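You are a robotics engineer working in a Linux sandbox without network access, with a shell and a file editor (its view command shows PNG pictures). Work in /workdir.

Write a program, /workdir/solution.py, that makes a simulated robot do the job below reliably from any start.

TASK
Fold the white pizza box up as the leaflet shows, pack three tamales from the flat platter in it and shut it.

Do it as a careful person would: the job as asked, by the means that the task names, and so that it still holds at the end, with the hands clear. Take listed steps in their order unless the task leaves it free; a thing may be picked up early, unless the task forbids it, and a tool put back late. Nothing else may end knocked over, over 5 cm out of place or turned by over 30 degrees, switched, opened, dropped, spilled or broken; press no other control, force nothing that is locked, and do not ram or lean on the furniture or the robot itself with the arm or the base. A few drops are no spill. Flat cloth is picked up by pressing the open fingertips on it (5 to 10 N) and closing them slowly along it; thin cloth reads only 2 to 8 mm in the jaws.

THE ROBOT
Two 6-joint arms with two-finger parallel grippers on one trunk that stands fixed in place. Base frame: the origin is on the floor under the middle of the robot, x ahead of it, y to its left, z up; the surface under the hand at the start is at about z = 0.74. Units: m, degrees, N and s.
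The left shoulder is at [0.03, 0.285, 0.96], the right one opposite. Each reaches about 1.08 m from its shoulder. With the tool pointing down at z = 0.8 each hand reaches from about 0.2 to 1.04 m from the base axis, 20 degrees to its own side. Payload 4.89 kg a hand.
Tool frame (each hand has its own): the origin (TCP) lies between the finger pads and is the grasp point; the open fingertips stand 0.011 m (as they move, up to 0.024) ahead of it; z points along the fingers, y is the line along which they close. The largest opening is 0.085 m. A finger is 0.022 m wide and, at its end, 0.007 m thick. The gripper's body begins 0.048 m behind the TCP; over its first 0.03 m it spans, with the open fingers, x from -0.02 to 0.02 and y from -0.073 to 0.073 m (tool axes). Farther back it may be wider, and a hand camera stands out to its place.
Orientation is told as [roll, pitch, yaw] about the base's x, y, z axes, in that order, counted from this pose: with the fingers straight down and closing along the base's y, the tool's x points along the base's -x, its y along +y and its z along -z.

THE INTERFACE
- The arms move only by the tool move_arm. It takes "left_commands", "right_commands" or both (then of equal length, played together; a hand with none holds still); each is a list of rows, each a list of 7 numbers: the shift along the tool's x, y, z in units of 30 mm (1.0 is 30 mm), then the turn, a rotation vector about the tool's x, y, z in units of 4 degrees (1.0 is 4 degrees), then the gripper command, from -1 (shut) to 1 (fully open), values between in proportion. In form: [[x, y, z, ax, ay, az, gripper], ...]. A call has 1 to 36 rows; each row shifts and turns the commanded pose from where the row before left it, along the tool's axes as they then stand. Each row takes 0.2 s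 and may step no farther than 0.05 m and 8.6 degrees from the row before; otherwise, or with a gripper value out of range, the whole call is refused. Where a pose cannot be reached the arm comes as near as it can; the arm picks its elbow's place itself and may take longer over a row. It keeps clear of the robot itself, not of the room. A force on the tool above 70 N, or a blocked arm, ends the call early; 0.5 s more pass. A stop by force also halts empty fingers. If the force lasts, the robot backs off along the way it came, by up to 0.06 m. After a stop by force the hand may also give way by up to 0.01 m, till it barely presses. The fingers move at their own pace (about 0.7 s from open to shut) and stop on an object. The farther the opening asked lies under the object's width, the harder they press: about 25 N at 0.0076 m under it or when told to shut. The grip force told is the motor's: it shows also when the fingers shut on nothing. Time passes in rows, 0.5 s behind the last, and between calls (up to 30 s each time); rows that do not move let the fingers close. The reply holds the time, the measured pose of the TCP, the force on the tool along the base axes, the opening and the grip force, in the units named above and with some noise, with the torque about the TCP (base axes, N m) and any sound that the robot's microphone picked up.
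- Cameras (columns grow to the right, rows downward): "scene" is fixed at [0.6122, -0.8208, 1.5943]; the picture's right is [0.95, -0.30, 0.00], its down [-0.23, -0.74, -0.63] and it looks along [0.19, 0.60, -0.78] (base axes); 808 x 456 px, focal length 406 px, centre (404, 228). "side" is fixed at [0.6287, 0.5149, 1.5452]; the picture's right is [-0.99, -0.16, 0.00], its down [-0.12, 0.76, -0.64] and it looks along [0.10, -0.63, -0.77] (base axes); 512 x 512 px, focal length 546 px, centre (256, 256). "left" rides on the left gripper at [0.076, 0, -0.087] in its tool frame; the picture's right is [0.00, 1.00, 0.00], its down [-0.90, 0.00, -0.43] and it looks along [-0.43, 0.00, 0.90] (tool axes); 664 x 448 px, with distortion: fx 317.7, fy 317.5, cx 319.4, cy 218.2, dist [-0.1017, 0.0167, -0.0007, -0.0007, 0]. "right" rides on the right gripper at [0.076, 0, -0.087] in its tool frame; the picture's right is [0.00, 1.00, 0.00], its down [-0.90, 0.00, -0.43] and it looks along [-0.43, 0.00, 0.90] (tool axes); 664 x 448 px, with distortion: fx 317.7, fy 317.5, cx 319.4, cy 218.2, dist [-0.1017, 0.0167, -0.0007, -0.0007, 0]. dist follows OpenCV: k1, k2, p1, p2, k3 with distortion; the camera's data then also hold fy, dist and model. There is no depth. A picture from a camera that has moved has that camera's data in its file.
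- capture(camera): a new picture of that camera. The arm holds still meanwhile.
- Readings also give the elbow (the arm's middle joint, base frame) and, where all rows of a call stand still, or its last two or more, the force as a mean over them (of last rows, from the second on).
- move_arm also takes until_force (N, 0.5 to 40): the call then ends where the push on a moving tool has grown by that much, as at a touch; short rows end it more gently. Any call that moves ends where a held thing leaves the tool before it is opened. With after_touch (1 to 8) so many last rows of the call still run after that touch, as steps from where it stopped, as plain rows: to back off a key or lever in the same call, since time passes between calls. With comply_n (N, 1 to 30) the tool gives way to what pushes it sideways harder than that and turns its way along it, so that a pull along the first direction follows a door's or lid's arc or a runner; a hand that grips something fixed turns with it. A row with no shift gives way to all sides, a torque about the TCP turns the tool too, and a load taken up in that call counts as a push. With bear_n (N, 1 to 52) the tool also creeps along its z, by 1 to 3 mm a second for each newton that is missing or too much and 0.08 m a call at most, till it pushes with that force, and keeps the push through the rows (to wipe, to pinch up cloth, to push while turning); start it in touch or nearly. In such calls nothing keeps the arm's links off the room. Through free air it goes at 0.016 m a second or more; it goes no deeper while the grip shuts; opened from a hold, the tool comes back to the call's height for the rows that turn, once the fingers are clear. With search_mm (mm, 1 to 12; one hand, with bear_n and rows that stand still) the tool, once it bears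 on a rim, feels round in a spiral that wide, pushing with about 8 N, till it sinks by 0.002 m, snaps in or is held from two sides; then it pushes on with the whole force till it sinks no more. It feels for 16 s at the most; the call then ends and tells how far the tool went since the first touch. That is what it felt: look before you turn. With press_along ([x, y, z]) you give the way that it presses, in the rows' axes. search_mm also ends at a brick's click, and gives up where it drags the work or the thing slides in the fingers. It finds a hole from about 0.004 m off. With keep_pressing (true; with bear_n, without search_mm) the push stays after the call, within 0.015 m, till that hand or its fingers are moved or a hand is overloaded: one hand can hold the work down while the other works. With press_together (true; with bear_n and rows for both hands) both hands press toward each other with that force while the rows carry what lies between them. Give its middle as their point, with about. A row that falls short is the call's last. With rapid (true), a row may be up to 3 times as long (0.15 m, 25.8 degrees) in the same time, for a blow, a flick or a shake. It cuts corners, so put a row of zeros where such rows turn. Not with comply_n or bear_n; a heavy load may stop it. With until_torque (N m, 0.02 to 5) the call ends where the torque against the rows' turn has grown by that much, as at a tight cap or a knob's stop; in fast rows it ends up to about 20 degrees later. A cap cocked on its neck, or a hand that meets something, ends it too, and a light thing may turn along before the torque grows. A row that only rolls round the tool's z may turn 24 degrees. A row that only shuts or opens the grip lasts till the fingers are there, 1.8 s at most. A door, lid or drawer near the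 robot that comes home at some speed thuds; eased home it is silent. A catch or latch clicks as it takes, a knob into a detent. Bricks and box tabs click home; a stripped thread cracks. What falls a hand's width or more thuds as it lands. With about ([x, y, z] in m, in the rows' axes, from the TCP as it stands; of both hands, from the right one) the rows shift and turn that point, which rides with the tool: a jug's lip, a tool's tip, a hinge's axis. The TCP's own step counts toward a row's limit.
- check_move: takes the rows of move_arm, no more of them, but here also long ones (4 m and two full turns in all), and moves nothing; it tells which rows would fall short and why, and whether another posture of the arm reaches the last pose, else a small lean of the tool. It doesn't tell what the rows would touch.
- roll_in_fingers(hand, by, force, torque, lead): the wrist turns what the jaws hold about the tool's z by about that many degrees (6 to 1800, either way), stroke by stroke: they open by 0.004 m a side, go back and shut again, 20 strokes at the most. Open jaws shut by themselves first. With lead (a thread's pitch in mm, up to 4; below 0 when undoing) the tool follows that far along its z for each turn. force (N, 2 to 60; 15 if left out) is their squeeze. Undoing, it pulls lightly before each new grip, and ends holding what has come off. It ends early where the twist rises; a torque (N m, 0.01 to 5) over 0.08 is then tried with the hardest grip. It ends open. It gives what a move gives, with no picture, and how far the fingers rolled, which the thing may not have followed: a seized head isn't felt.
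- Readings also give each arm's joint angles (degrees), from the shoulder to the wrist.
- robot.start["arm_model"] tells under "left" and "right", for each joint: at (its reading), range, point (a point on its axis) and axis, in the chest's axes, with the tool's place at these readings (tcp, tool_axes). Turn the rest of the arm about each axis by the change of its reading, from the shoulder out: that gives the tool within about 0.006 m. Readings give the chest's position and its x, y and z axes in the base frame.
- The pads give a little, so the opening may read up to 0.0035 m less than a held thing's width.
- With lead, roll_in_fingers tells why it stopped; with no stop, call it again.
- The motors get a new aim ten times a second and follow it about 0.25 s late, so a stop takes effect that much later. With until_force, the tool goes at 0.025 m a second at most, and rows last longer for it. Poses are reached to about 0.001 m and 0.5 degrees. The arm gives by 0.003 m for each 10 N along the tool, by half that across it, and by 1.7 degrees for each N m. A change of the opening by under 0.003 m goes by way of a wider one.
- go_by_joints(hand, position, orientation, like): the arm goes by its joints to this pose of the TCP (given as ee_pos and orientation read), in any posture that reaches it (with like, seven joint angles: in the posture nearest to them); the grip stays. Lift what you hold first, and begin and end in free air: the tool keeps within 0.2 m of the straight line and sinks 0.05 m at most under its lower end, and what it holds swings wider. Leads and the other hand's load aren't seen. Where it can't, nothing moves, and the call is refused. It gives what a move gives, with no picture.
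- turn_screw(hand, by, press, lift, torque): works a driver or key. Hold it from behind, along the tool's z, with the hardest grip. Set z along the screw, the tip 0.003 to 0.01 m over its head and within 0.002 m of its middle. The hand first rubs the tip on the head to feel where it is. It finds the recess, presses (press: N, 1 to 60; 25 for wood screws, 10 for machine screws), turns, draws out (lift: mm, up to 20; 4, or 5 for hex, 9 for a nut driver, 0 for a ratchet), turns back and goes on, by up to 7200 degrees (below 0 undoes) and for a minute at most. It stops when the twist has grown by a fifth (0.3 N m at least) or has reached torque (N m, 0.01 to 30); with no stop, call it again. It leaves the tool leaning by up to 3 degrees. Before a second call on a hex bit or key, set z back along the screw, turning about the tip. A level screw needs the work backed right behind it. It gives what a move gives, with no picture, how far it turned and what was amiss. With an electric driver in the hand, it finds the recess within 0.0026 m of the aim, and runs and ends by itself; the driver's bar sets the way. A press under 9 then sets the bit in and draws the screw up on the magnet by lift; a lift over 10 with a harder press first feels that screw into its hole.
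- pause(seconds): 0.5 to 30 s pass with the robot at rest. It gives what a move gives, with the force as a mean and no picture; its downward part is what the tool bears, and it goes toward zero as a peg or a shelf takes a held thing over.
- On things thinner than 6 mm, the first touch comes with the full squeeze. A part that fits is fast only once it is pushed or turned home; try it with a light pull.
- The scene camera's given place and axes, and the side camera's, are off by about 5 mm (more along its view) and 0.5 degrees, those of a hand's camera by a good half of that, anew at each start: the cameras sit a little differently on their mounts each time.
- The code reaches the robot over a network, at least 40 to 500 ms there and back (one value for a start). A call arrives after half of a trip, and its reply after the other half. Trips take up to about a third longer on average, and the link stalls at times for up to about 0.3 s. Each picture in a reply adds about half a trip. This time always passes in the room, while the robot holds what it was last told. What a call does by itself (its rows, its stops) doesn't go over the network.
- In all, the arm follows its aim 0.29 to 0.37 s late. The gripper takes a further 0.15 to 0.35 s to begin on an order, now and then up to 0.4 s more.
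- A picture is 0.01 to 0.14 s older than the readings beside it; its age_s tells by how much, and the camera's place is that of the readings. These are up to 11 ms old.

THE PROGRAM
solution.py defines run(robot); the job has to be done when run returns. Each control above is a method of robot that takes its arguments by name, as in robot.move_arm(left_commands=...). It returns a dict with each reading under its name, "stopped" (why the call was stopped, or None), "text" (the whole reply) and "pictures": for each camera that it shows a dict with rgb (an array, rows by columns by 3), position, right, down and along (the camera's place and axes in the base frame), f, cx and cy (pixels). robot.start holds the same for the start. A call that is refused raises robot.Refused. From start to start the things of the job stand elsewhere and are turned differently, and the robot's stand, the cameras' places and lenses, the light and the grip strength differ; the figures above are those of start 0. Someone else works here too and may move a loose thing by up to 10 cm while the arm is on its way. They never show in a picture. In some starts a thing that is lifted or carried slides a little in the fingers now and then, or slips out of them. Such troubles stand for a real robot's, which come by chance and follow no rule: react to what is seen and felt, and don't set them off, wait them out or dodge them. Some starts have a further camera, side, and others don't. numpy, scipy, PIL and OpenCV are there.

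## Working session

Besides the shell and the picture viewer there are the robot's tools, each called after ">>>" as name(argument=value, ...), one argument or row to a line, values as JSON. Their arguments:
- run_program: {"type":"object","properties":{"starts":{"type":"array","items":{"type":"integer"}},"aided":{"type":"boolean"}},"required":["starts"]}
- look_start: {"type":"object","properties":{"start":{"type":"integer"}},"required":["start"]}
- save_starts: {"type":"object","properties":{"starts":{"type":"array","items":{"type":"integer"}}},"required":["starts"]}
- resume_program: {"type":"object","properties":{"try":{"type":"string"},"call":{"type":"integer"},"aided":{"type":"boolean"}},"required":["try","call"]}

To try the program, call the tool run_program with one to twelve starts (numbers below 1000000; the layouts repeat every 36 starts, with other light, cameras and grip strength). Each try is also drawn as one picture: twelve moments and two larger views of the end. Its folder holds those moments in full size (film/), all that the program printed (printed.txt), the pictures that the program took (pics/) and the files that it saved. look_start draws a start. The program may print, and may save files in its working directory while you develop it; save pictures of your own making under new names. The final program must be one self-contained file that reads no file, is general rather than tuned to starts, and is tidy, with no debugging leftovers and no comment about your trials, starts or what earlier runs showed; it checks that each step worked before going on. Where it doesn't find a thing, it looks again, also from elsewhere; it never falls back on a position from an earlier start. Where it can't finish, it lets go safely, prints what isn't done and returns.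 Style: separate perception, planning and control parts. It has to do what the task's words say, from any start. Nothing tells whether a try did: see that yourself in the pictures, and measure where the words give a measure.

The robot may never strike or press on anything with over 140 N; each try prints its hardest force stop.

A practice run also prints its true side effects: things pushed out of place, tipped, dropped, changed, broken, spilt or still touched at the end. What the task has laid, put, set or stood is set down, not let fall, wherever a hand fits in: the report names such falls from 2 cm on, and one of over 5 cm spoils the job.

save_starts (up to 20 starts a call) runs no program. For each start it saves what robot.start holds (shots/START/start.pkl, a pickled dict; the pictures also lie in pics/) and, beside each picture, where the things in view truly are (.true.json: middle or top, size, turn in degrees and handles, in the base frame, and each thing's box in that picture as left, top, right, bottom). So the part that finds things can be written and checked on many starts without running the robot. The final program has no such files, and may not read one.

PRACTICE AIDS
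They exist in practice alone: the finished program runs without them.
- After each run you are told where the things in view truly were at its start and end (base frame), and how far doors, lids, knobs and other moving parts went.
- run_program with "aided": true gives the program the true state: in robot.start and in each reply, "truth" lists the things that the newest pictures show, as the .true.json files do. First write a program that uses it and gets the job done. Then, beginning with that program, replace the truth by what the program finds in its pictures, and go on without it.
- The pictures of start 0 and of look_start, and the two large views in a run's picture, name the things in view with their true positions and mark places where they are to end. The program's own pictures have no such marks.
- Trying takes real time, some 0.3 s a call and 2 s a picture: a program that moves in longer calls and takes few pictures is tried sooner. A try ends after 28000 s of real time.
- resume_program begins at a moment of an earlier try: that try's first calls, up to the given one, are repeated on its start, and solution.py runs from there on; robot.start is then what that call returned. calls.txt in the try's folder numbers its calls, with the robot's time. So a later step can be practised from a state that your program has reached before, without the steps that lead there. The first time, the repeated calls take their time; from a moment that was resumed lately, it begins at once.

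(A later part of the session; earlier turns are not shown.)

```bash
cd /workdir && for r in 030_start3 030_start65; do echo == $r; grep -vE "stopped|heard|stops" runs/$r/log.txt | cut -c1-130; done
```

```text
== 030_start3
#1 3s == finding the box
#3 3s look 779,-104,145 err[0.9, 2.9, -1.0] n265 s0.50 d0.4 
#3 3s cal [ 1.1  3.4  0.  -0.2] None [[-0.1, -1.6, 0.5, -0.0, 0.1, 0.1], [0.1, 0.7, 2.7, -0.1, -0.4, -0.0]]
#6 10s cal [ 0.1  1.7  0.  -0.2] 0.6120000000000002 [[1.6, 0.6, 1.9, 0.0, -0.1, 0.2], [1.7, -0.1, 2.3, -0.4, -0.5, 0.0]]
#9 16s cal [ 0.2  1.6  0.  -0.2] 0.6120000000000002 [[1.9, -0.1, 2.5, -0.0, -0.1, 0.2], [1.9, -0.2, 2.2, -0.4, -0.5, -0.0]]
#14 24s cal [ 0.3  1.6  0.1 -0.2] 0.6120000000000002 [[1.8, 0.0, 2.5, -0.0, -0.1, 0.1], [1.6, -0.1, 2.2, -0.4, -0.5, -0.0]]
#14 24s == folding up the near side
#17 30s look 781,-103,145 err[0.3, 1.2, -0.3] n398 s0.89 d0.2 
#23 42s look 782,-130,146 err[0.4, 1.3, -0.2] n402 s0.89 d0.2 
#26 45s look 782,-130,146 err[0.1, 1.4, -0.3] n396 s0.89 d0.2 
#33 62s look 751,-157,169 err[0.2, 1.1, -0.3] n341 s0.84 d0.2 
#36 68s look 751,-157,170 err[0.5, 1.1, -0.2] n366 s0.84 d0.2 
#45 91s look 757,-158,170 err[0.1, 1.1, -0.1] n170 s0.80 d0.4 S+=20(21)
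#51 107s look 756,-158,171 err[0.6, 1.2, -0.1] n379 s0.91 d0.2 S+=89(89)
#51 107s == folding up the far side
#54 112s look 755,-158,171 err[1.4, 1.3, -0.0] n242 s0.90 d0.3 
#60 125s look 710,-165,-180 err[1.3, 0.7, 0.1] n264 s0.89 d0.3 
#63 130s look 710,-165,-180 err[0.7, 1.0, 0.1] n365 s0.95 d0.2 
#72 154s look 708,-167,179 err[0.7, 1.0, -0.0] n156 s0.87 d0.3 S-=27(26)
#78 170s look 708,-167,179 err[0.4, 1.2, -0.1] n310 s0.95 d0.2 S-=85(86)
#78 170s == folding in the back ears
#81 175s look 708,-167,179 err[0.4, 1.2, -0.0] n357 s0.91 d0.3 
#91 201s look 710,-167,179 err[0.7, 1.1, -0.0] n400 s0.95 d0.2 E++=94(94)
#94 206s look 710,-167,179 err[0.6, 1.0, -0.1] n274 s0.96 d0.3 
#104 231s look 710,-168,179 err[0.7, 0.8, -0.1] n271 s0.95 d0.3 E-+=92(92)
#104 231s == folding in the front ears
#107 236s look 710,-167,179 err[1.1, 0.4, -0.0] n262 s0.82 d0.4 
#117 262s look 711,-167,179 err[0.4, 0.4, -0.0] n292 s0.87 d0.3 E+-=92(93)
#120 266s look 710,-166,179 err[0.8, -0.3, -0.2] n236 s0.83 d0.3 
#130 290s look 711,-166,179 err[0.8, -0.2, -0.1] n228 s0.84 d0.4 E--=90(90)
#130 290s == locking the front wall
#133 295s look 711,-166,179 err[0.8, 0.4, -0.0] n189 s0.81 d0.4 
#143 322s look 712,-167,179 err[1.0, 0.4, -0.0] n142 s0.85 d0.6 front=1(0)
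#150 341s look 712,-168,179 err[1.1, 1.1, -0.1] n135 s0.84 d0.7 front=16(13) top=0(7)
#156 360s look 713,-168,179 err[0.1, 1.1, -0.0] n111 s0.79 d1.7 top=91(97) inner=28(42)
#173 405s look 712,-82,180 err[0.4, 0.9, -0.2] n266 s0.90 d0.5 front=88(90) top=55(93) inner=54(86)
#173 405s == folding up the near wing
#176 411s look 712,-82,180 err[0.7, 0.9, -0.0] n241 s0.83 d0.4 
#185 436s look 715,-84,-180 err[1.2, 0.1, 0.2] n87 s0.67 d0.9 W+=20(20)
#191 452s look 715,-84,-180 err[0.4, 0.6, 0.1] n211 s0.78 d0.5 W+=93(93)
#191 452s == folding up the far wing
#194 457s look 715,-84,-180 err[-0.0, 0.3, -0.1] n225 s0.89 d0.4 
#203 480s look 716,-86,180 err[-0.0, 0.3, -0.2] n112 s0.90 d0.7 W-=25(26)
#209 496s look 716,-86,180 err[-0.6, 0.3, -0.3] n172 s0.86 d0.5 W-=94(95)
#209 496s == folding up the flap
#212 501s look 716,-86,180 err[-0.3, 1.0, -0.2] n183 s0.88 d0.5 
#221 524s look 719,-85,179 err[-0.6, -0.1, -0.4] n63 s0.86 d1.3 flap=25(27)
#227 535s look 718,-86,179 err[0.1, 0.2, -0.3] n162 s0.87 d0.5 flap=48(50)
#227 535s == packing the first tamale
#230 541s look 717,-86,180 err[1.1, 0.8, -0.2] n315 s0.70 d0.4 
#230 541s tamales 779,175,114[1, -1, 1] 920,227,113[2, -1, 1] 850,200,108[2, -1, 1]
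#232 551s tamales 780,175,114[1, -1, 1] 920,225,114[3, -2, 0]
#240 568s look 719,-84,179 err[-1.1, -1.4, -0.5] n158 s0.82 d0.8 
#249 587s look 717,-84,179 err[0.6, 1.2, -0.3] n325 s0.74 d0.4 
#249 587s tamales 920,227,113[2, -1, 1] 849,200,108[1, -1, 1] 720,-40,-2[-2, 1, 1]
#249 587s == packing the second tamale
#252 595s look 717,-84,179 err[0.5, 1.3, -0.3] n322 s0.73 d0.4 
#252 595s tamales 920,227,113[2, -1, 1] 719,-40,-1[-2, 1, 0] 850,200,108[2, -1, 1]
#254 603s tamales 850,200,108[2, -1, 1] 920,222,111[6, -2, 3]
#261 619s look 718,-81,179 err[-0.5, -1.2, -0.4] n192 s0.86 d0.6 
#271 641s look 717,-84,179 err[0.2, 1.2, -0.3] n336 s0.75 d0.4 
#271 641s tamales 920,227,113[2, -1, 1] 719,-90,-1[-2, 0, 0] 720,-34,-2[-2, 1, 1]
#271 641s == packing the third tamale
#274 647s look 717,-83,179 err[0.4, 1.0, -0.3] n337 s0.76 d0.4 
#274 647s tamales 920,227,113[2, 0, 1] 718,-90,-1[-1, 0, 0] 720,-34,-2[-2, 1, 1]
#276 656s tamales 919,227,113[1, -1, 1]
#283 673s look 718,-83,179 err[-0.8, 0.3, -0.5] n193 s0.85 d0.7 
#292 694s look 717,-83,179 err[0.5, 1.1, -0.3] n313 s0.70 d0.4 
#292 694s tamales 717,-141,-1[0, 0, 0] 721,-36,-4[-3, 2, 3] 718,-84,-0[-2, 1, 0]
#292 694s == shutting the box
#295 703s look 718,-81,179 err[-0.6, -1.5, -0.8] n138 s0.62 d0.7 
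#301 723s look 716,-83,180 err[1.9, 0.7, 0.4] n142 s0.68 d0.7 back=18 lid=-0(-1)
#309 745s look 715,-84,179 err[1.0, 1.8, 0.1] n104 s0.78 d1.0 
#324 784s look 715,-92,180 err[1.1, 1.1, -0.1] n280 s0.86 d0.5 back=87(88) lid=88(94)
#326 791s END 716,-91,180 top=91 E++=90 back=88 E+-=90 front=90 inner=88 E-+=90 flap=86 lid=94 E--=90 W+=92
== 030_start65
#1 2s == finding the box
#3 2s look 753,-199,-0 err[-0.6, -0.2, -0.0] n406 s0.71 d0.3 
#3 2s cal [-0.   0.1  0.  -0.3] None [[-0.1, 1.4, -2.7, -0.2, 0.1, -0.0], [0.1, 0.1, -2.2, 0.0, 0.1, -0.0]]
#6 9s cal [ 0.1  0.3  0.  -0.1] 0.6140000000000002 [[-0.6, 0.1, -3.4, -0.2, 0.2, -0.2], [0.7, -0.2, -2.7, -0.0, 0.1, -0.3]]
#9 14s cal [ 0.2  0.5  0.  -0.1] 0.6140000000000002 [[-1.1, -0.4, -3.6, -0.2, 0.2, -0.3], [-0.3, 0.4, -2.3, 0.0, 0.2, -0.3]]
#14 22s cal [ 0.2  0.5  0.3 -0.1] 0.6140000000000002 [[-1.0, -0.3, -3.9, -0.2, 0.2, -0.3], [-0.3, 0.9, -2.6, 0.1, 0.2, -0.3]]
#14 22s == folding up the near side
#17 26s look 754,-198,-0 err[0.2, 0.7, -0.1] n390 s0.94 d0.2 
#25 45s look 760,-199,1 err[0.5, 0.9, 0.1] n140 s0.79 d0.6 S-=18(18)
#31 61s look 760,-199,1 err[0.3, 0.4, 0.1] n351 s0.94 d0.2 S-=89(89)
#31 61s == folding up the far side
#34 66s look 760,-199,1 err[0.4, 0.8, 0.1] n263 s0.95 d0.2 
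#40 78s look 713,-235,0 err[0.1, 0.8, 0.1] n278 s0.94 d0.2 
#43 82s look 713,-236,0 err[-0.1, 0.6, 0.2] n353 s0.96 d0.2 E--=-21(-26)
#51 103s look 710,-238,-1 err[0.3, 0.3, 0.1] n137 s0.89 d0.5 S+=22(22) E--=-21(-26)
#57 118s look 711,-238,-1 err[0.3, 0.5, 0.1] n305 s0.94 d0.3 S+=85(86)
#57 118s == folding in the back ears
#60 123s look 711,-237,-1 err[0.4, 0.6, -0.0] n371 s0.94 d0.3 
#70 146s look 712,-237,-1 err[0.1, 0.5, 0.1] n414 s0.96 d0.2 E-+=93(92)
#73 151s look 711,-237,-1 err[-0.1, 0.5, 0.2] n284 s0.96 d0.3 
#83 174s look 709,-238,1 err[0.5, 0.8, 0.2] n303 s0.95 d0.3 E++=97(96)
#83 174s == folding in the front ears
#86 178s look 709,-238,1 err[0.4, 0.6, 0.3] n311 s0.92 d0.4 
#96 202s look 709,-238,1 err[0.2, 0.6, 0.2] n318 s0.92 d0.3 E--=91(92)
#99 206s look 709,-238,1 err[0.3, 0.5, 0.2] n268 s0.95 d0.3 E--=101(92)
#108 227s look 709,-239,1 err[0.1, 0.7, 0.1] n249 s0.93 d0.4 E+-=93(93)
#108 227s == locking the front wall
#111 232s look 710,-239,1 err[0.2, 0.9, 0.1] n214 s0.94 d0.3 E--=101(92)
#120 257s look 710,-238,1 err[0.3, 1.7, 0.1] n152 s0.89 d0.6 front=15(10) top=0(10)
#126 274s look 710,-240,1 err[0.3, 0.3, 0.2] n141 s0.81 d1.2 top=90(97) inner=25(42)
#140 304s look 714,-234,0 err[0.3, 0.4, 0.1] n287 s0.93 d0.4 front=90(90) top=53(93) inner=50(86)
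#140 304s == folding up the near wing
#143 310s look 714,-234,0 err[0.3, 0.5, 0.0] n254 s0.94 d0.4 E++=90(96)
#152 332s look 718,-235,0 err[-0.2, 0.3, 0.0] n154 s0.80 d0.5 E++=90(96) W-=23(22)
#158 347s look 718,-234,1 err[-0.1, 0.7, -0.2] n260 s0.94 d0.4 E++=90(96) W-=95(95)
#158 347s == folding up the far wing
#161 350s look 719,-234,1 err[0.2, 0.9, -0.1] n216 s0.93 d0.5 E++=90(96)
#171 374s look 713,-237,-0 err[0.6, 0.1, -0.0] n153 s0.91 d0.5 W+=23(23) E++=90(96)
#177 388s look 714,-236,-0 err[0.9, 0.6, 0.5] n188 s0.90 d0.4 W+=94(94) E++=90(96)
#177 388s == folding up the flap
#180 393s look 713,-236,-0 err[0.5, 0.6, 0.3] n188 s0.90 d0.5 E++=90(96)
#189 415s look 715,-238,-0 err[0.4, -0.4, -0.1] n66 s0.87 d1.2 flap=22(23) E++=90(96)
#195 425s look 714,-238,-0 err[-0.1, 0.1, -0.2] n163 s0.85 d0.5 flap=50(50) E++=90(96)
#195 425s == packing the first tamale
#198 430s look 714,-238,-0 err[-0.2, -0.5, -0.0] n396 s0.80 d0.4 E++=90(96)
#198 430s tamales 805,254,89[2, -1, 0] 879,247,83[1, -1, 0] 954,239,88[2, -2, 0]
#200 438s tamales 807,251,86[5, 1, 3] 956,234,90[7, 0, -2] 881,233,87[15, 1, -4]
#208 458s look 714,-239,-0 err[-0.1, -1.4, 0.0] n138 s0.78 d0.5 E++=90(96)
#218 477s look 714,-240,-0 err[-0.3, -0.4, -0.0] n416 s0.84 d0.4 E++=90(96)
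#218 477s tamales 880,245,83[3, -1, 0] 711,-279,-0[-3, -3, 0] 954,239,88[2, -1, 0]
#218 477s == packing the second tamale
#221 483s look 714,-240,-0 err[-0.3, -0.2, -0.0] n413 s0.84 d0.4 E++=90(96)
#221 483s tamales 880,246,82[2, -1, 1] 711,-279,0[-3, -3, 0] 954,239,88[2, -1, 0]
#223 491s tamales 881,245,81[3, 0, 2] 955,233,87[8, -1, 1]
#231 510s look 715,-240,-0 err[0.4, -0.7, 0.1] n159 s0.79 d0.5 E++=90(96)
#241 529s look 714,-240,-0 err[-0.3, -0.1, -0.0] n396 s0.80 d0.4 E++=90(96)
#241 529s tamales 954,239,87[2, -2, 1] 711,-282,0[-3, -3, 1] 715,-232,-0[-4, 0, 0]
#241 529s == packing the third tamale
#244 535s look 714,-240,-0 err[-0.3, -0.4, -0.0] n394 s0.80 d0.4 E++=90(96)
#244 535s tamales 954,239,87[2, -1, 1] 711,-282,0[-3, -3, 1] 715,-232,-0[-4, 0, 0]
#246 545s tamales 955,239,88[2, -1, 0]
#254 562s look 714,-240,-0 err[-0.0, -0.4, -0.0] n154 s0.79 d0.4 E++=90(96)
#263 580s look 714,-240,-0 err[-0.4, 0.0, -0.0] n397 s0.81 d0.4 E++=90(96)
#263 580s tamales 715,-181,-0[-2, -1, 0] 710,-281,-1[-2, -4, 2] 714,-238,-1[-3, -3, 0]
#263 580s == shutting the box
#266 589s look 715,-240,-0 err[0.4, -0.1, -0.1] n207 s0.84 d0.5 E++=90(96)
#273 608s look 714,-240,-1 err[-0.6, -0.1, -0.3] n161 s0.78 d0.6 back=18 lid=-0(-1) E++=90(96)
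#281 628s look 715,-238,-1 err[0.4, 1.1, 0.0] n112 s0.80 d0.9 
#296 664s look 714,-230,-0 err[-0.6, 0.5, 0.1] n293 s0.89 d0.5 back=87(88) lid=88(94)
#298 671s END 715,-231,-0 top=92 E--=90 front=90 inner=88 flap=86 lid=94 E+-=90 W-=92 S-=90 W+=93 S+=90
```

```bash
cd /workdir && cp -r src old/src_030 && python3 - <<'EOF'
exec(open('/workdir/dev/ed.py').read())
print(open('/workdir/dev/ed.py').read())
EOF
sed -n 1,186p dev/lsim.py | cut -c1-220
```

```text
def sub(path,*pairs):
    p='/workdir/src/'+path; s=open(p).read()
    for a,b in zip(pairs[::2],pairs[1::2]):
        assert s.count(a)==1,(s.count(a),a)
        s=s.replace(a,b)
    open(p,'w').write(s)
def span(path,start,end,new):
    p='/workdir/src/'+path; s=open(p).read(); assert s.count(start)==1,start
    a=s.index(start); b=s.index(end,a+1) if end else len(s); open(p,'w').write(s[:a]+new+s[b:])

"""Rough local model (own measurements) with the same call interface, for design only."""
import numpy as np, mujoco, cv2, pickle, copy
from scipy.spatial.transform import Rotation as Rot
from scipy.spatial import ConvexHull
R0=np.diag([-1.,1,-1]); T=2.9
def mir(P): return [(-u,v) for u,v in P]
def flip(P): return [(u,-v) for u,v in P]
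def rect(a,b,c,d): return [(a,c),(b,c),(b,d),(a,d)]
EAR=[(89.9,88.1),(137.8,88.1),(137.8,130),(128,148),(89.9,148)]
WING=[(82,151.5),(88,153),(98,160),(110,172),(120,187),(127.5,201),(127.5,294),(82,312)]
PAN={ # name: parent, pivot, axis, polys, length
'':(None,(0,0),None,[rect(-86.5,86.5,-83,91.6),rect(-86.5,86.5,-91.6,-87.3),rect(-30,30,-87.3,-83),rect(66,86.5,-87.3,-83),rect(-86.5,-66,-87.3,-83)],0),
'right side':('',(86.5,0),(0,-1),[rect(86.5,139.7,-88.1,88.1)],176),
'left side':('',(-86.5,0),(0,1),[rect(-139.7,-86.5,-88.1,88.1)],176),
'right back ear':('right side',(113,88.1),(1,0),[EAR],49),
'right front ear':('right side',(113,-88.1),(-1,0),[flip(EAR)],49),
'left back ear':('left side',(-113,88.1),(1,0),[mir(EAR)],49),
'left front ear':('left side',(-113,-88.1),(-1,0),[flip(mir(EAR))],49),
'front wall':('',(0,-91.6),(-1,0),[rect(-87.5,87.5,-144.6,-91.6)],173),
'wall top':('front wall',(0,-144.6),(-1,0),[rect(-84,84,-151.4,-144.6)],168),
'inner wall':('wall top',(0,-151.4),(-1,0),[[(-83.5,-151.4),(83.5,-151.4),(81,-202.6),(-81,-202.6)],rect(32,64,-205.2,-202.6),rect(-64,-32,-205.2,-202.6)],168),
'back wall':('',(0,91.6),(1,0),[rect(-86.5,86.5,91.6,144.6)],173),
'lid':('back wall',(0,144.6),(1,0),[rect(-83,83,144.6,317.5)],165),
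'right lid wing':('lid',(82,231),(0,-1),[WING],160),
'left lid wing':('lid',(-82,231),(0,1),[mir(WING)],160),
'lid flap':('lid',(0,317.5),(1,0),[[(-79,317.5),(79,317.5),(66,362.5),(-66,362.5)]],158)}
def f(v): return ' '.join(f'{x:.6f}' for x in v)
def hand(h):
    G='friction="0.78" priority="2" contype="%d" conaffinity="%d"'%((2,5) if h=='left' else (4,3))
    s=f'<body name="{h}" gravcomp="1"><freejoint name="{h}"/><inertial pos="0 0 0" mass="2" diaginertia=".02 .02 .02"/>'
    H=G.replace('0.78','0.5')
    s+=f'<geom name="{h}_body" type="cylinder" size=".039 .085" pos="0 0 -.17" {H}/><geom name="{h}_palm" type="box" size=".018 .036 .012" pos="0 0 -.075" {H}/>'
    s+=f'<geom name="{h}_cam" type="box" size=".016 .016 .014" pos=".082 0 -.099" euler="0 -25 0" {H}/><geom name="{h}_stalk" type="capsule" size=".006" fromto=".04 0 -.12 .08 0 -.102" {H}/><geom name="{h}_block" type="b
    for k,y in (('a',1),('b',-1)):
        s+=f'''<body pos="0 {y*.0132} -.0776" gravcomp="1"><joint name="{h}{k}" axis="{y} 0 0" armature=".002" damping=".3"/><inertial pos="0 0 0" mass=".05" diaginertia="1e-5 1e-5 1e-5"/>
        <geom name="{h}_link{k}" type="box" size=".0185 .005 .032" pos="0 {y*.0185} .022" euler="{-y*40} 0 0" {H}/>
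        <body pos="0 {y*.037} .044" gravcomp="1"><joint name="{h}{k}2" axis="{-y} 0 0" armature=".002"/><inertial pos="0 0 0" mass=".05" diaginertia="1e-5 1e-5 1e-5"/>
        <geom name="{h}_pad{k}" type="box" size=".011 .0035 .01875" pos="0 {-y*.0042} .02585" {G}/>
        <geom name="{h}_back{k}" type="box" size=".008 .0025 .018" pos="0 {y*.0017} .02" {H}/>
        <geom name="{h}_fol{k}" type="box" size=".0135 .014 .006" pos="0 {y*.010} -.003" euler="{-y*20} 0 0" {H}/></body></body>
        <body pos="0 {y*.0306} -.0836" gravcomp="1"><joint name="{h}{k}3" axis="{y} 0 0" armature=".002"/><inertial pos="0 0 0" mass=".05" diaginertia="1e-5 1e-5 1e-5"/>
        <geom name="{h}_drv{k}" type="capsule" size=".007" fromto="0 0 0 0 {y*.0315} -.004" {H}/><geom name="{h}_cpl{k}" type="capsule" size=".007" fromto="0 {y*.0315} -.004 0 {y*.0376} .0435" {H}/></body>'''
    return s+'</body>'
def xml(c,yaw,tam,edge,mu):
    meshes=''
    def body(n):
        nonlocal meshes
        par,pv,ax,polys,L=PAN[n]; s=''
        if par is None: s=f'<body name="base" pos="{c[0]} {c[1]} {0.74+T/2000}" euler="0 0 {yaw}"><freejoint name="box"/>'
        else:
            pp=PAN[par][1]; s=f'<body name="{n}" pos="{(pv[0]-pp[0])/1000} {(pv[1]-pp[1])/1000} 0"><joint name="{n}" axis="{ax[0]} {ax[1]} 0" armature="2e-5" damping="{L*2.5e-5}" frictionloss="{L*6e-5}" range="-120 178" 
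        for i,P in enumerate(polys):
            V=np.array([(u-pv[0],v-pv[1],z) for u,v in P for z in(-T/2,T/2)])/1000; lo,hi=V.min(0),V.max(0)
            a=f'name="{n or "base"}{i}" density="170" friction="{mu}" priority="1" contype="1" conaffinity="1"'
            if len(P)==4 and len({u for u,v in P})==2 and len({v for u,v in P})==2: s+=f'<geom type="box" pos="{f((lo+hi)/2)}" size="{f((hi-lo)/2)}" {a}/>'
            else: meshes+=f'<mesh name="{n}{i}" vertex="{f(V.ravel())}"/>'; s+=f'<geom type="mesh" mesh="{n}{i}" {a}/>'
        return s+''.join(body(k) for k in PAN if PAN[k][0]==n)+'</body>'
    b=body(''); eq=''; act=''
    for h in('left','right'):
        for j in('b','a2','b2','a3','b3'): eq+=f'<joint joint1="{h}{j}" joint2="{h}a" solref="0.004 1" solimp=".99 .999 .001"/>'
        act+=f'<position joint="{h}a" kp="40" forcerange="-2.6 2.6"/>'
    ts=''.join(f'<body name="t{i}" pos="{t[0]} {t[1]} .7596" euler="0 0 {t[2]}"><freejoint/><geom name="tam{i}" type="box" size=".06 .0195 .0115" mass=".09" friction=".6" contype="1" conaffinity="1"/></body>' for i,t in 
    pl=f'<geom name="platter" type="box" size=".075 .11 .004" pos="{np.mean([t[0] for t in tam])} {np.mean([t[1] for t in tam])} .744" euler="0 0 {np.mean([t[2] for t in tam])}"/>' if tam else ''
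    return f'''<mujoco><option timestep="0.002" jacobian="sparse" cone="elliptic" impratio="20" integrator="implicitfast" noslip_iterations="0"/><default><geom solref="0.004 1" solimp=".99 .999 .0005"/></default>
<asset>{meshes}</asset><worldbody><geom name="table" type="box" size=".35 .6 .02" pos="{edge+.35} -.2 .72"/>{pl}{b}{ts}{hand('left')}{hand('right')}</worldbody><equality>{eq}</equality><actuator>{act}</actuator></mujoco>
def jang(w): return np.radians(40.06)-np.arcsin((w/2-0.0055)/0.0575)
class Refused(Exception): pass
class Sim:
    Refused=Refused
    def __init__(s,c=(0.72,-0.17),yaw=180,tam=(),edge=0.58,mu=0.35,poses=None,kscale=1.,seed=0):
        s.m=m=mujoco.MjModel.from_xml_string(xml(c,yaw,tam,edge,mu)); s.d=d=mujoco.MjData(m); s.nt=len(tam)
        s.names=[n for n in PAN if n]; s.j=np.array([m.joint(n).id for n in s.names]); s.qa=m.jnt_qposadr[s.j]
        s.L=np.array([PAN[n][4] for n in s.names])/176*kscale; s.mx=np.zeros(14); s.pl=np.zeros(14)
        s.rng=np.random.default_rng(seed); s.e={h:np.zeros(3) for h in('left','right')}; s.ef=dict(s.e); s.cmd={}; s.aim={}; s.g={}; s.w={}; s.F={}; s.log=[]; s.frames=[]; s.hits={}
        for h,p in(('left',(0.55,0.2,1.0)),('right',(0.55,-0.3,1.0))):
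            a=m.joint(h).qposadr[0]; d.qpos[a:a+3]=p; d.qpos[a+3:a+7]=np.roll(Rot.from_matrix(R0).as_quat(),1)
            s.cmd[h]=(np.array(p),R0.copy()); s.aim[h]=(np.array(p),np.roll(Rot.from_matrix(R0).as_quat(),1)); s.g[h]=1.; s.w[h]=0.085; s.F[h]=np.zeros(3)
            v=m.joint(h).dofadr[0]; m.dof_damping[v:v+3]=130; m.dof_damping[v+3:v+6]=1.6
        s.crease(0); mujoco.mj_forward(m,d); s.start=s.reply(); s.tf=0; s.every=None
    def crease(s,dt):
        q=np.degrees(s.d.qpos[s.qa]); s.mx=np.maximum(s.mx,q)
        s.pl=np.minimum(s.pl,np.where(q<-15,0.66*(q+15),np.maximum(q+9,0))); s.pl=np.where(q>15,np.maximum(s.pl,0.57*(q-15)),s.pl); s.pl+=(q>15)*np.maximum(0,0.65*(q-15)-s.pl)*dt/2.5
        mx=np.maximum(s.mx,15); Tq=0.16+0.075*np.exp(-(mx-15)/50)
        s.m.jnt_stiffness[s.j]=s.L*Tq/np.radians(mx-0.57*(mx-15)); s.m.qpos_spring[s.qa]=np.radians(s.pl)
        for n in getattr(s,'locked',()): j=s.m.joint(n); j.stiffness[0]=3; j.qpos_spring[0]=np.pi/2
    def step(s,target,dur,until=None):
        m,d=s.m,s.d; n=int(round(dur/0.02)); st={h:(s.cmd[h][0].copy(),s.cmd[h][1].copy()) for h in s.cmd}
        def quat(R): q=np.zeros(4); mujoco.mju_mat2Quat(q,np.ascontiguousarray(R).ravel()); return q
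        def sub(a,b): e=np.zeros(3); mujoco.mju_subQuat(e,a,b); return e
        def add(q,e): q=q.copy(); mujoco.mju_quatIntegrate(q,e,1.); return q
        q0={h:quat(st[h][1]) for h in st}; rv={h:sub(quat(target[h][1]),q0[h]) for h in target}; B={h:d.body(h) for h in st}; K=np.array([2900,2900,1650.])
        for i in range(1,n+1):
            s.crease(0.02)
            for k,h in enumerate(('left','right')):
                cp,cq=(st[h][0]+(target[h][0]-st[h][0])*i/n,add(q0[h],rv[h]*i/n)) if h in target else (st[h][0],q0[h])
                cp=cp+s.e[h]; p,q=s.aim[h]; s.aim[h]=(p+(cp-p)*0.15,add(q,sub(cq,q)*0.15))
                s.w[h]+=min(.0024,max(-.0024,(s.g[h]+1)/2*0.085-0.002*(s.g[h]<-0.99)-s.w[h])); d.ctrl[k]=jang(s.w[h])
            for _ in range(2):
                for h,b in B.items():
                    b.xfrc_applied[:3]=(s.aim[h][0]-b.xpos)*K; b.xfrc_applied[3:]=b.xmat.reshape(3,3)@sub(s.aim[h][1],b.xquat)*34
                mujoco.mj_step(m,d,5)
            if i%5==0: s.contacts()
            if s.every and d.time>s.tf: s.tf=d.time+s.every; s.snap()
            if until:
                s.contacts()
                if any(np.linalg.norm(s.F[h]-until[1][h])>until[0] for h in target): return True
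        s.cmd.update(target); s.log.append({h:s.cmd[h] for h in s.cmd})
    def contacts(s):
        m,d=s.m,s.d; F={h:np.zeros(3) for h in s.F}; w=np.zeros(6)
        if not hasattr(s,'gn'): s.gn=[m.geom(g).name for g in range(m.ngeom)]; s.ish=np.array(['_' in n for n in s.gn])
        G=d.contact.geom
        for i in np.nonzero(s.ish[G].any(1))[0] if len(G) else []:
            c=d.contact[int(i)]; n=[s.gn[g] for g in G[i]]
            for k in(0,1):
                h=n[k].split('_')[0]
                if h in F and '_' in n[k]:
                    mujoco.mj_contactForce(m,d,i,w); F[h]+=c.frame.reshape(3,3).T@w[:3]*(1 if k else -1)
                    if 'pad' not in n[k] and w[0]>0.3: key=(n[k],n[1-k]); s.hits[key]=round(max(s.hits.get(key,0),w[0]),1)
        s.F=F
    def move_arm(s,left_commands=None,right_commands=None,until_force=None,**kw):
        rows={h:r for h,r in(('left',left_commands),('right',right_commands)) if r}; n=len(list(rows.values())[0]); stop=None
        assert n<=36 and all(len(r)==n for r in rows.values())
        s.contacts(); until=(until_force,dict(s.F)) if until_force else None
        for i in range(n):
            tg={}; dur=0.2
            for h,r in rows.items():
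                r=np.array(r[i]); p,R=s.cmd[h]; assert np.linalg.norm(r[:3])*.03<=.0501 and np.linalg.norm(r[3:6])*4<=(8.61 if r[[0,1,2,3,4]].any() else 24),r
                tg[h]=(p+R@r[:3]*0.03,R@Rot.from_rotvec(r[3:6]*4,degrees=True).as_matrix()); s.g[h]=r[6]
                L=np.linalg.norm(r[:3])*30
                if L>0.1: s.e[h]=s.e[h]*0.65+s.rng.normal(size=3)*min(1.,0.09*L)/1000
                if until: dur=max(dur,np.linalg.norm(r[:3])*.03/0.025)
            if s.step(tg,dur,until):
                stop='force changed as was asked'
                for h in rows: s.cmd[h]=(s.d.body(h).xpos.copy(),s.cmd[h][1])
                break
        s.step({},0.6); r=s.reply(); r['stopped']=stop; return r
    def pause(s,seconds): s.step({},seconds); return s.reply()
    def capture(s,camera): return dict(s.reply(),pictures={})
    def reply(s):
        m,d=s.m,s.d; s.contacts(); r=dict(stopped=None,text='',time_s=round(d.time,1),pictures={})
        for h in s.F:
            b=d.body(h); r[h+'_ee_pos']=np.round(b.xpos,4).tolist(); r[h+'_orientation']=Rot.from_matrix(b.xmat.reshape(3,3)@R0).as_euler('xyz',degrees=True).round(1).tolist()
            r[h+'_ft_force']=s.F[h].round(1).tolist(); r[h+'_opening']=round(max(0,2*(0.0575*np.sin(np.radians(40.06)-d.joint(h+'a').qpos[0])+0.0055)),4); r[h+'_grip_force']=0.; r[h+'_torque']=[0,0,0]
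        b=d.body('base'); R=b.xmat.reshape(3,3)
        t=[dict(name='white pizza box',centre=b.xpos.round(3).tolist(),yaw=round(np.degrees(np.arctan2(R[1,0],R[0,0]))),tilt=round(np.degrees(np.arccos(min(1,R[2,2])))))]
        t+=[dict(name='white pizza box '+n,pivot=d.body(n).xpos.round(4).tolist(),now=round(np.degrees(d.joint(n).qpos[0]),1)) for n in s.names]
        for i in range(s.nt):
            b=d.body(f't{i}'); R=b.xmat.reshape(3,3); t.append(dict(name='tamale',centre=b.xpos.round(3).tolist(),yaw=round(np.degrees(np.arctan2(R[1,0],R[0,0])))))
        r['truth']=t; return r
    def lock_front(s):
        s.locked=['right side','left side','right front ear','left front ear','front wall','wall top','inner wall']
        for n in s.locked: s.d.joint(n).qpos[0]=np.pi/2
        for n in('right back ear','left back ear'): s.d.joint(n).qpos[0]=1.57; i=s.names.index(n); s.mx[i]=168; s.pl[i]=90
        s.step({},0.3); s.start=s.reply()
    def save(s,path): pickle.dump(s,open(path,'wb'))
    def polys(s):
        m,d=s.m,s.d; out=[]
            n=m.geom(g).name; t=m.geom_type[g]; z=m.geom_size[g]
            if n=='table': continue
            if t==6: V=np.array([(a,b,c) for a in(-1,1) for b in(-1,1) for c in(-1,1)])*z
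            elif t==7: i=m.geom_dataid[g]; V=m.mesh_vert[m.mesh_vertadr[i]:m.mesh_vertadr[i]+m.mesh_vertnum[i]].astype(float)
            else: V=np.array([(z[0]*np.cos(a),z[0]*np.sin(a),c*z[1]) for a in np.arange(10)*np.pi/5 for c in(-1,1)])
            col=(90,90,200) if n.startswith('left_') else (90,170,90) if n.startswith('right_') else (220,180,90) if n.startswith('tam') else (60,120,140) if n=='platter' else (235,235,225) if not any(k in n for k in('ea
            out.append((V@d.geom_xmat[g].reshape(3,3).T+d.geom_xpos[g],col))
        return out
    def render(s,az,el,cen=(0,0,40),scale=1.2,size=(380,300)):
        b=s.d.body('base'); R=b.xmat.reshape(3,3); yaw=np.arctan2(R[1,0],R[0,0]); Rz=Rot.from_euler('z',yaw).as_matrix()
        c=b.xpos+Rz@np.array(cen)/1000; a=np.radians(az)+yaw; e=np.radians(el)
        w=np.array([np.cos(a)*np.cos(e),np.sin(a)*np.cos(e),np.sin(e)]); x=np.array([-np.sin(a),np.cos(a),0]); y=np.cross(w,x); M=np.array([x,-y,w])
        W,H=size; im=np.full((H,W,3),70,np.uint8); zb=np.full((H,W),-9.); ids=np.zeros((H,W),np.int32); X,Y=np.meshgrid(np.arange(W),np.arange(H))
        for k,(V,col) in enumerate(s.polys()):
            P=(V-c)@M.T*1000*scale+[W/2,H/2,0]; lo=np.clip(np.floor(P.min(0)[:2]).astype(int),0,size); hi=np.clip(np.ceil(P.max(0)[:2]).astype(int)+1,0,size)
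            if (hi<=lo).any(): continue
            E=np.unique(ConvexHull(P).equations.round(5),axis=0); sl=np.s_[lo[1]:hi[1],lo[0]:hi[0]]
            D=-(E[:,0,None,None]*X[sl]+E[:,1,None,None]*Y[sl]+E[:,3,None,None]); nz=E[:,2]; fr=nz>1e-4; bk=nz<-1e-4
            Zf=D[fr]/nz[fr,None,None]; zf=Zf.min(0); ok=(zf>=(D[bk]/nz[bk,None,None]).max(0))&(D[~fr&~bk]>=0).all(0)&(zf/1e4>zb[sl])
            fi=Zf.argmin(0); sh=0.65+0.35*(E[fr][:,:3]@np.array([-.3,-.6,.74]))[fi]
            im[sl][ok]=(sh[ok][:,None]*col).clip(0,255); zb[sl][ok]=zf[ok]/1e4; ids[sl][ok]=k+1
        im[:-1,:-1][(ids[:-1,:-1]!=ids[1:,:-1])|(ids[:-1,:-1]!=ids[:-1,1:])]=20
        cv2.putText(im,f'{s.d.time:.1f}',(3,12),0,.4,(255,255,0)); return im
    views=[(-35,30,(0,0,50),1.0)]
    def snap(s): s.frames+= [s.render(*v) for v in s.views]
    def film(s,path,cols=4):
        F=s.frames+[np.zeros_like(s.frames[0])]*(-len(s.frames)%cols)
        cv2.imwrite(path,np.vstack([np.hstack(F[i:i+cols]) for i in range(0,len(F),cols)])[:,:,::-1]); s.frames=[]
```

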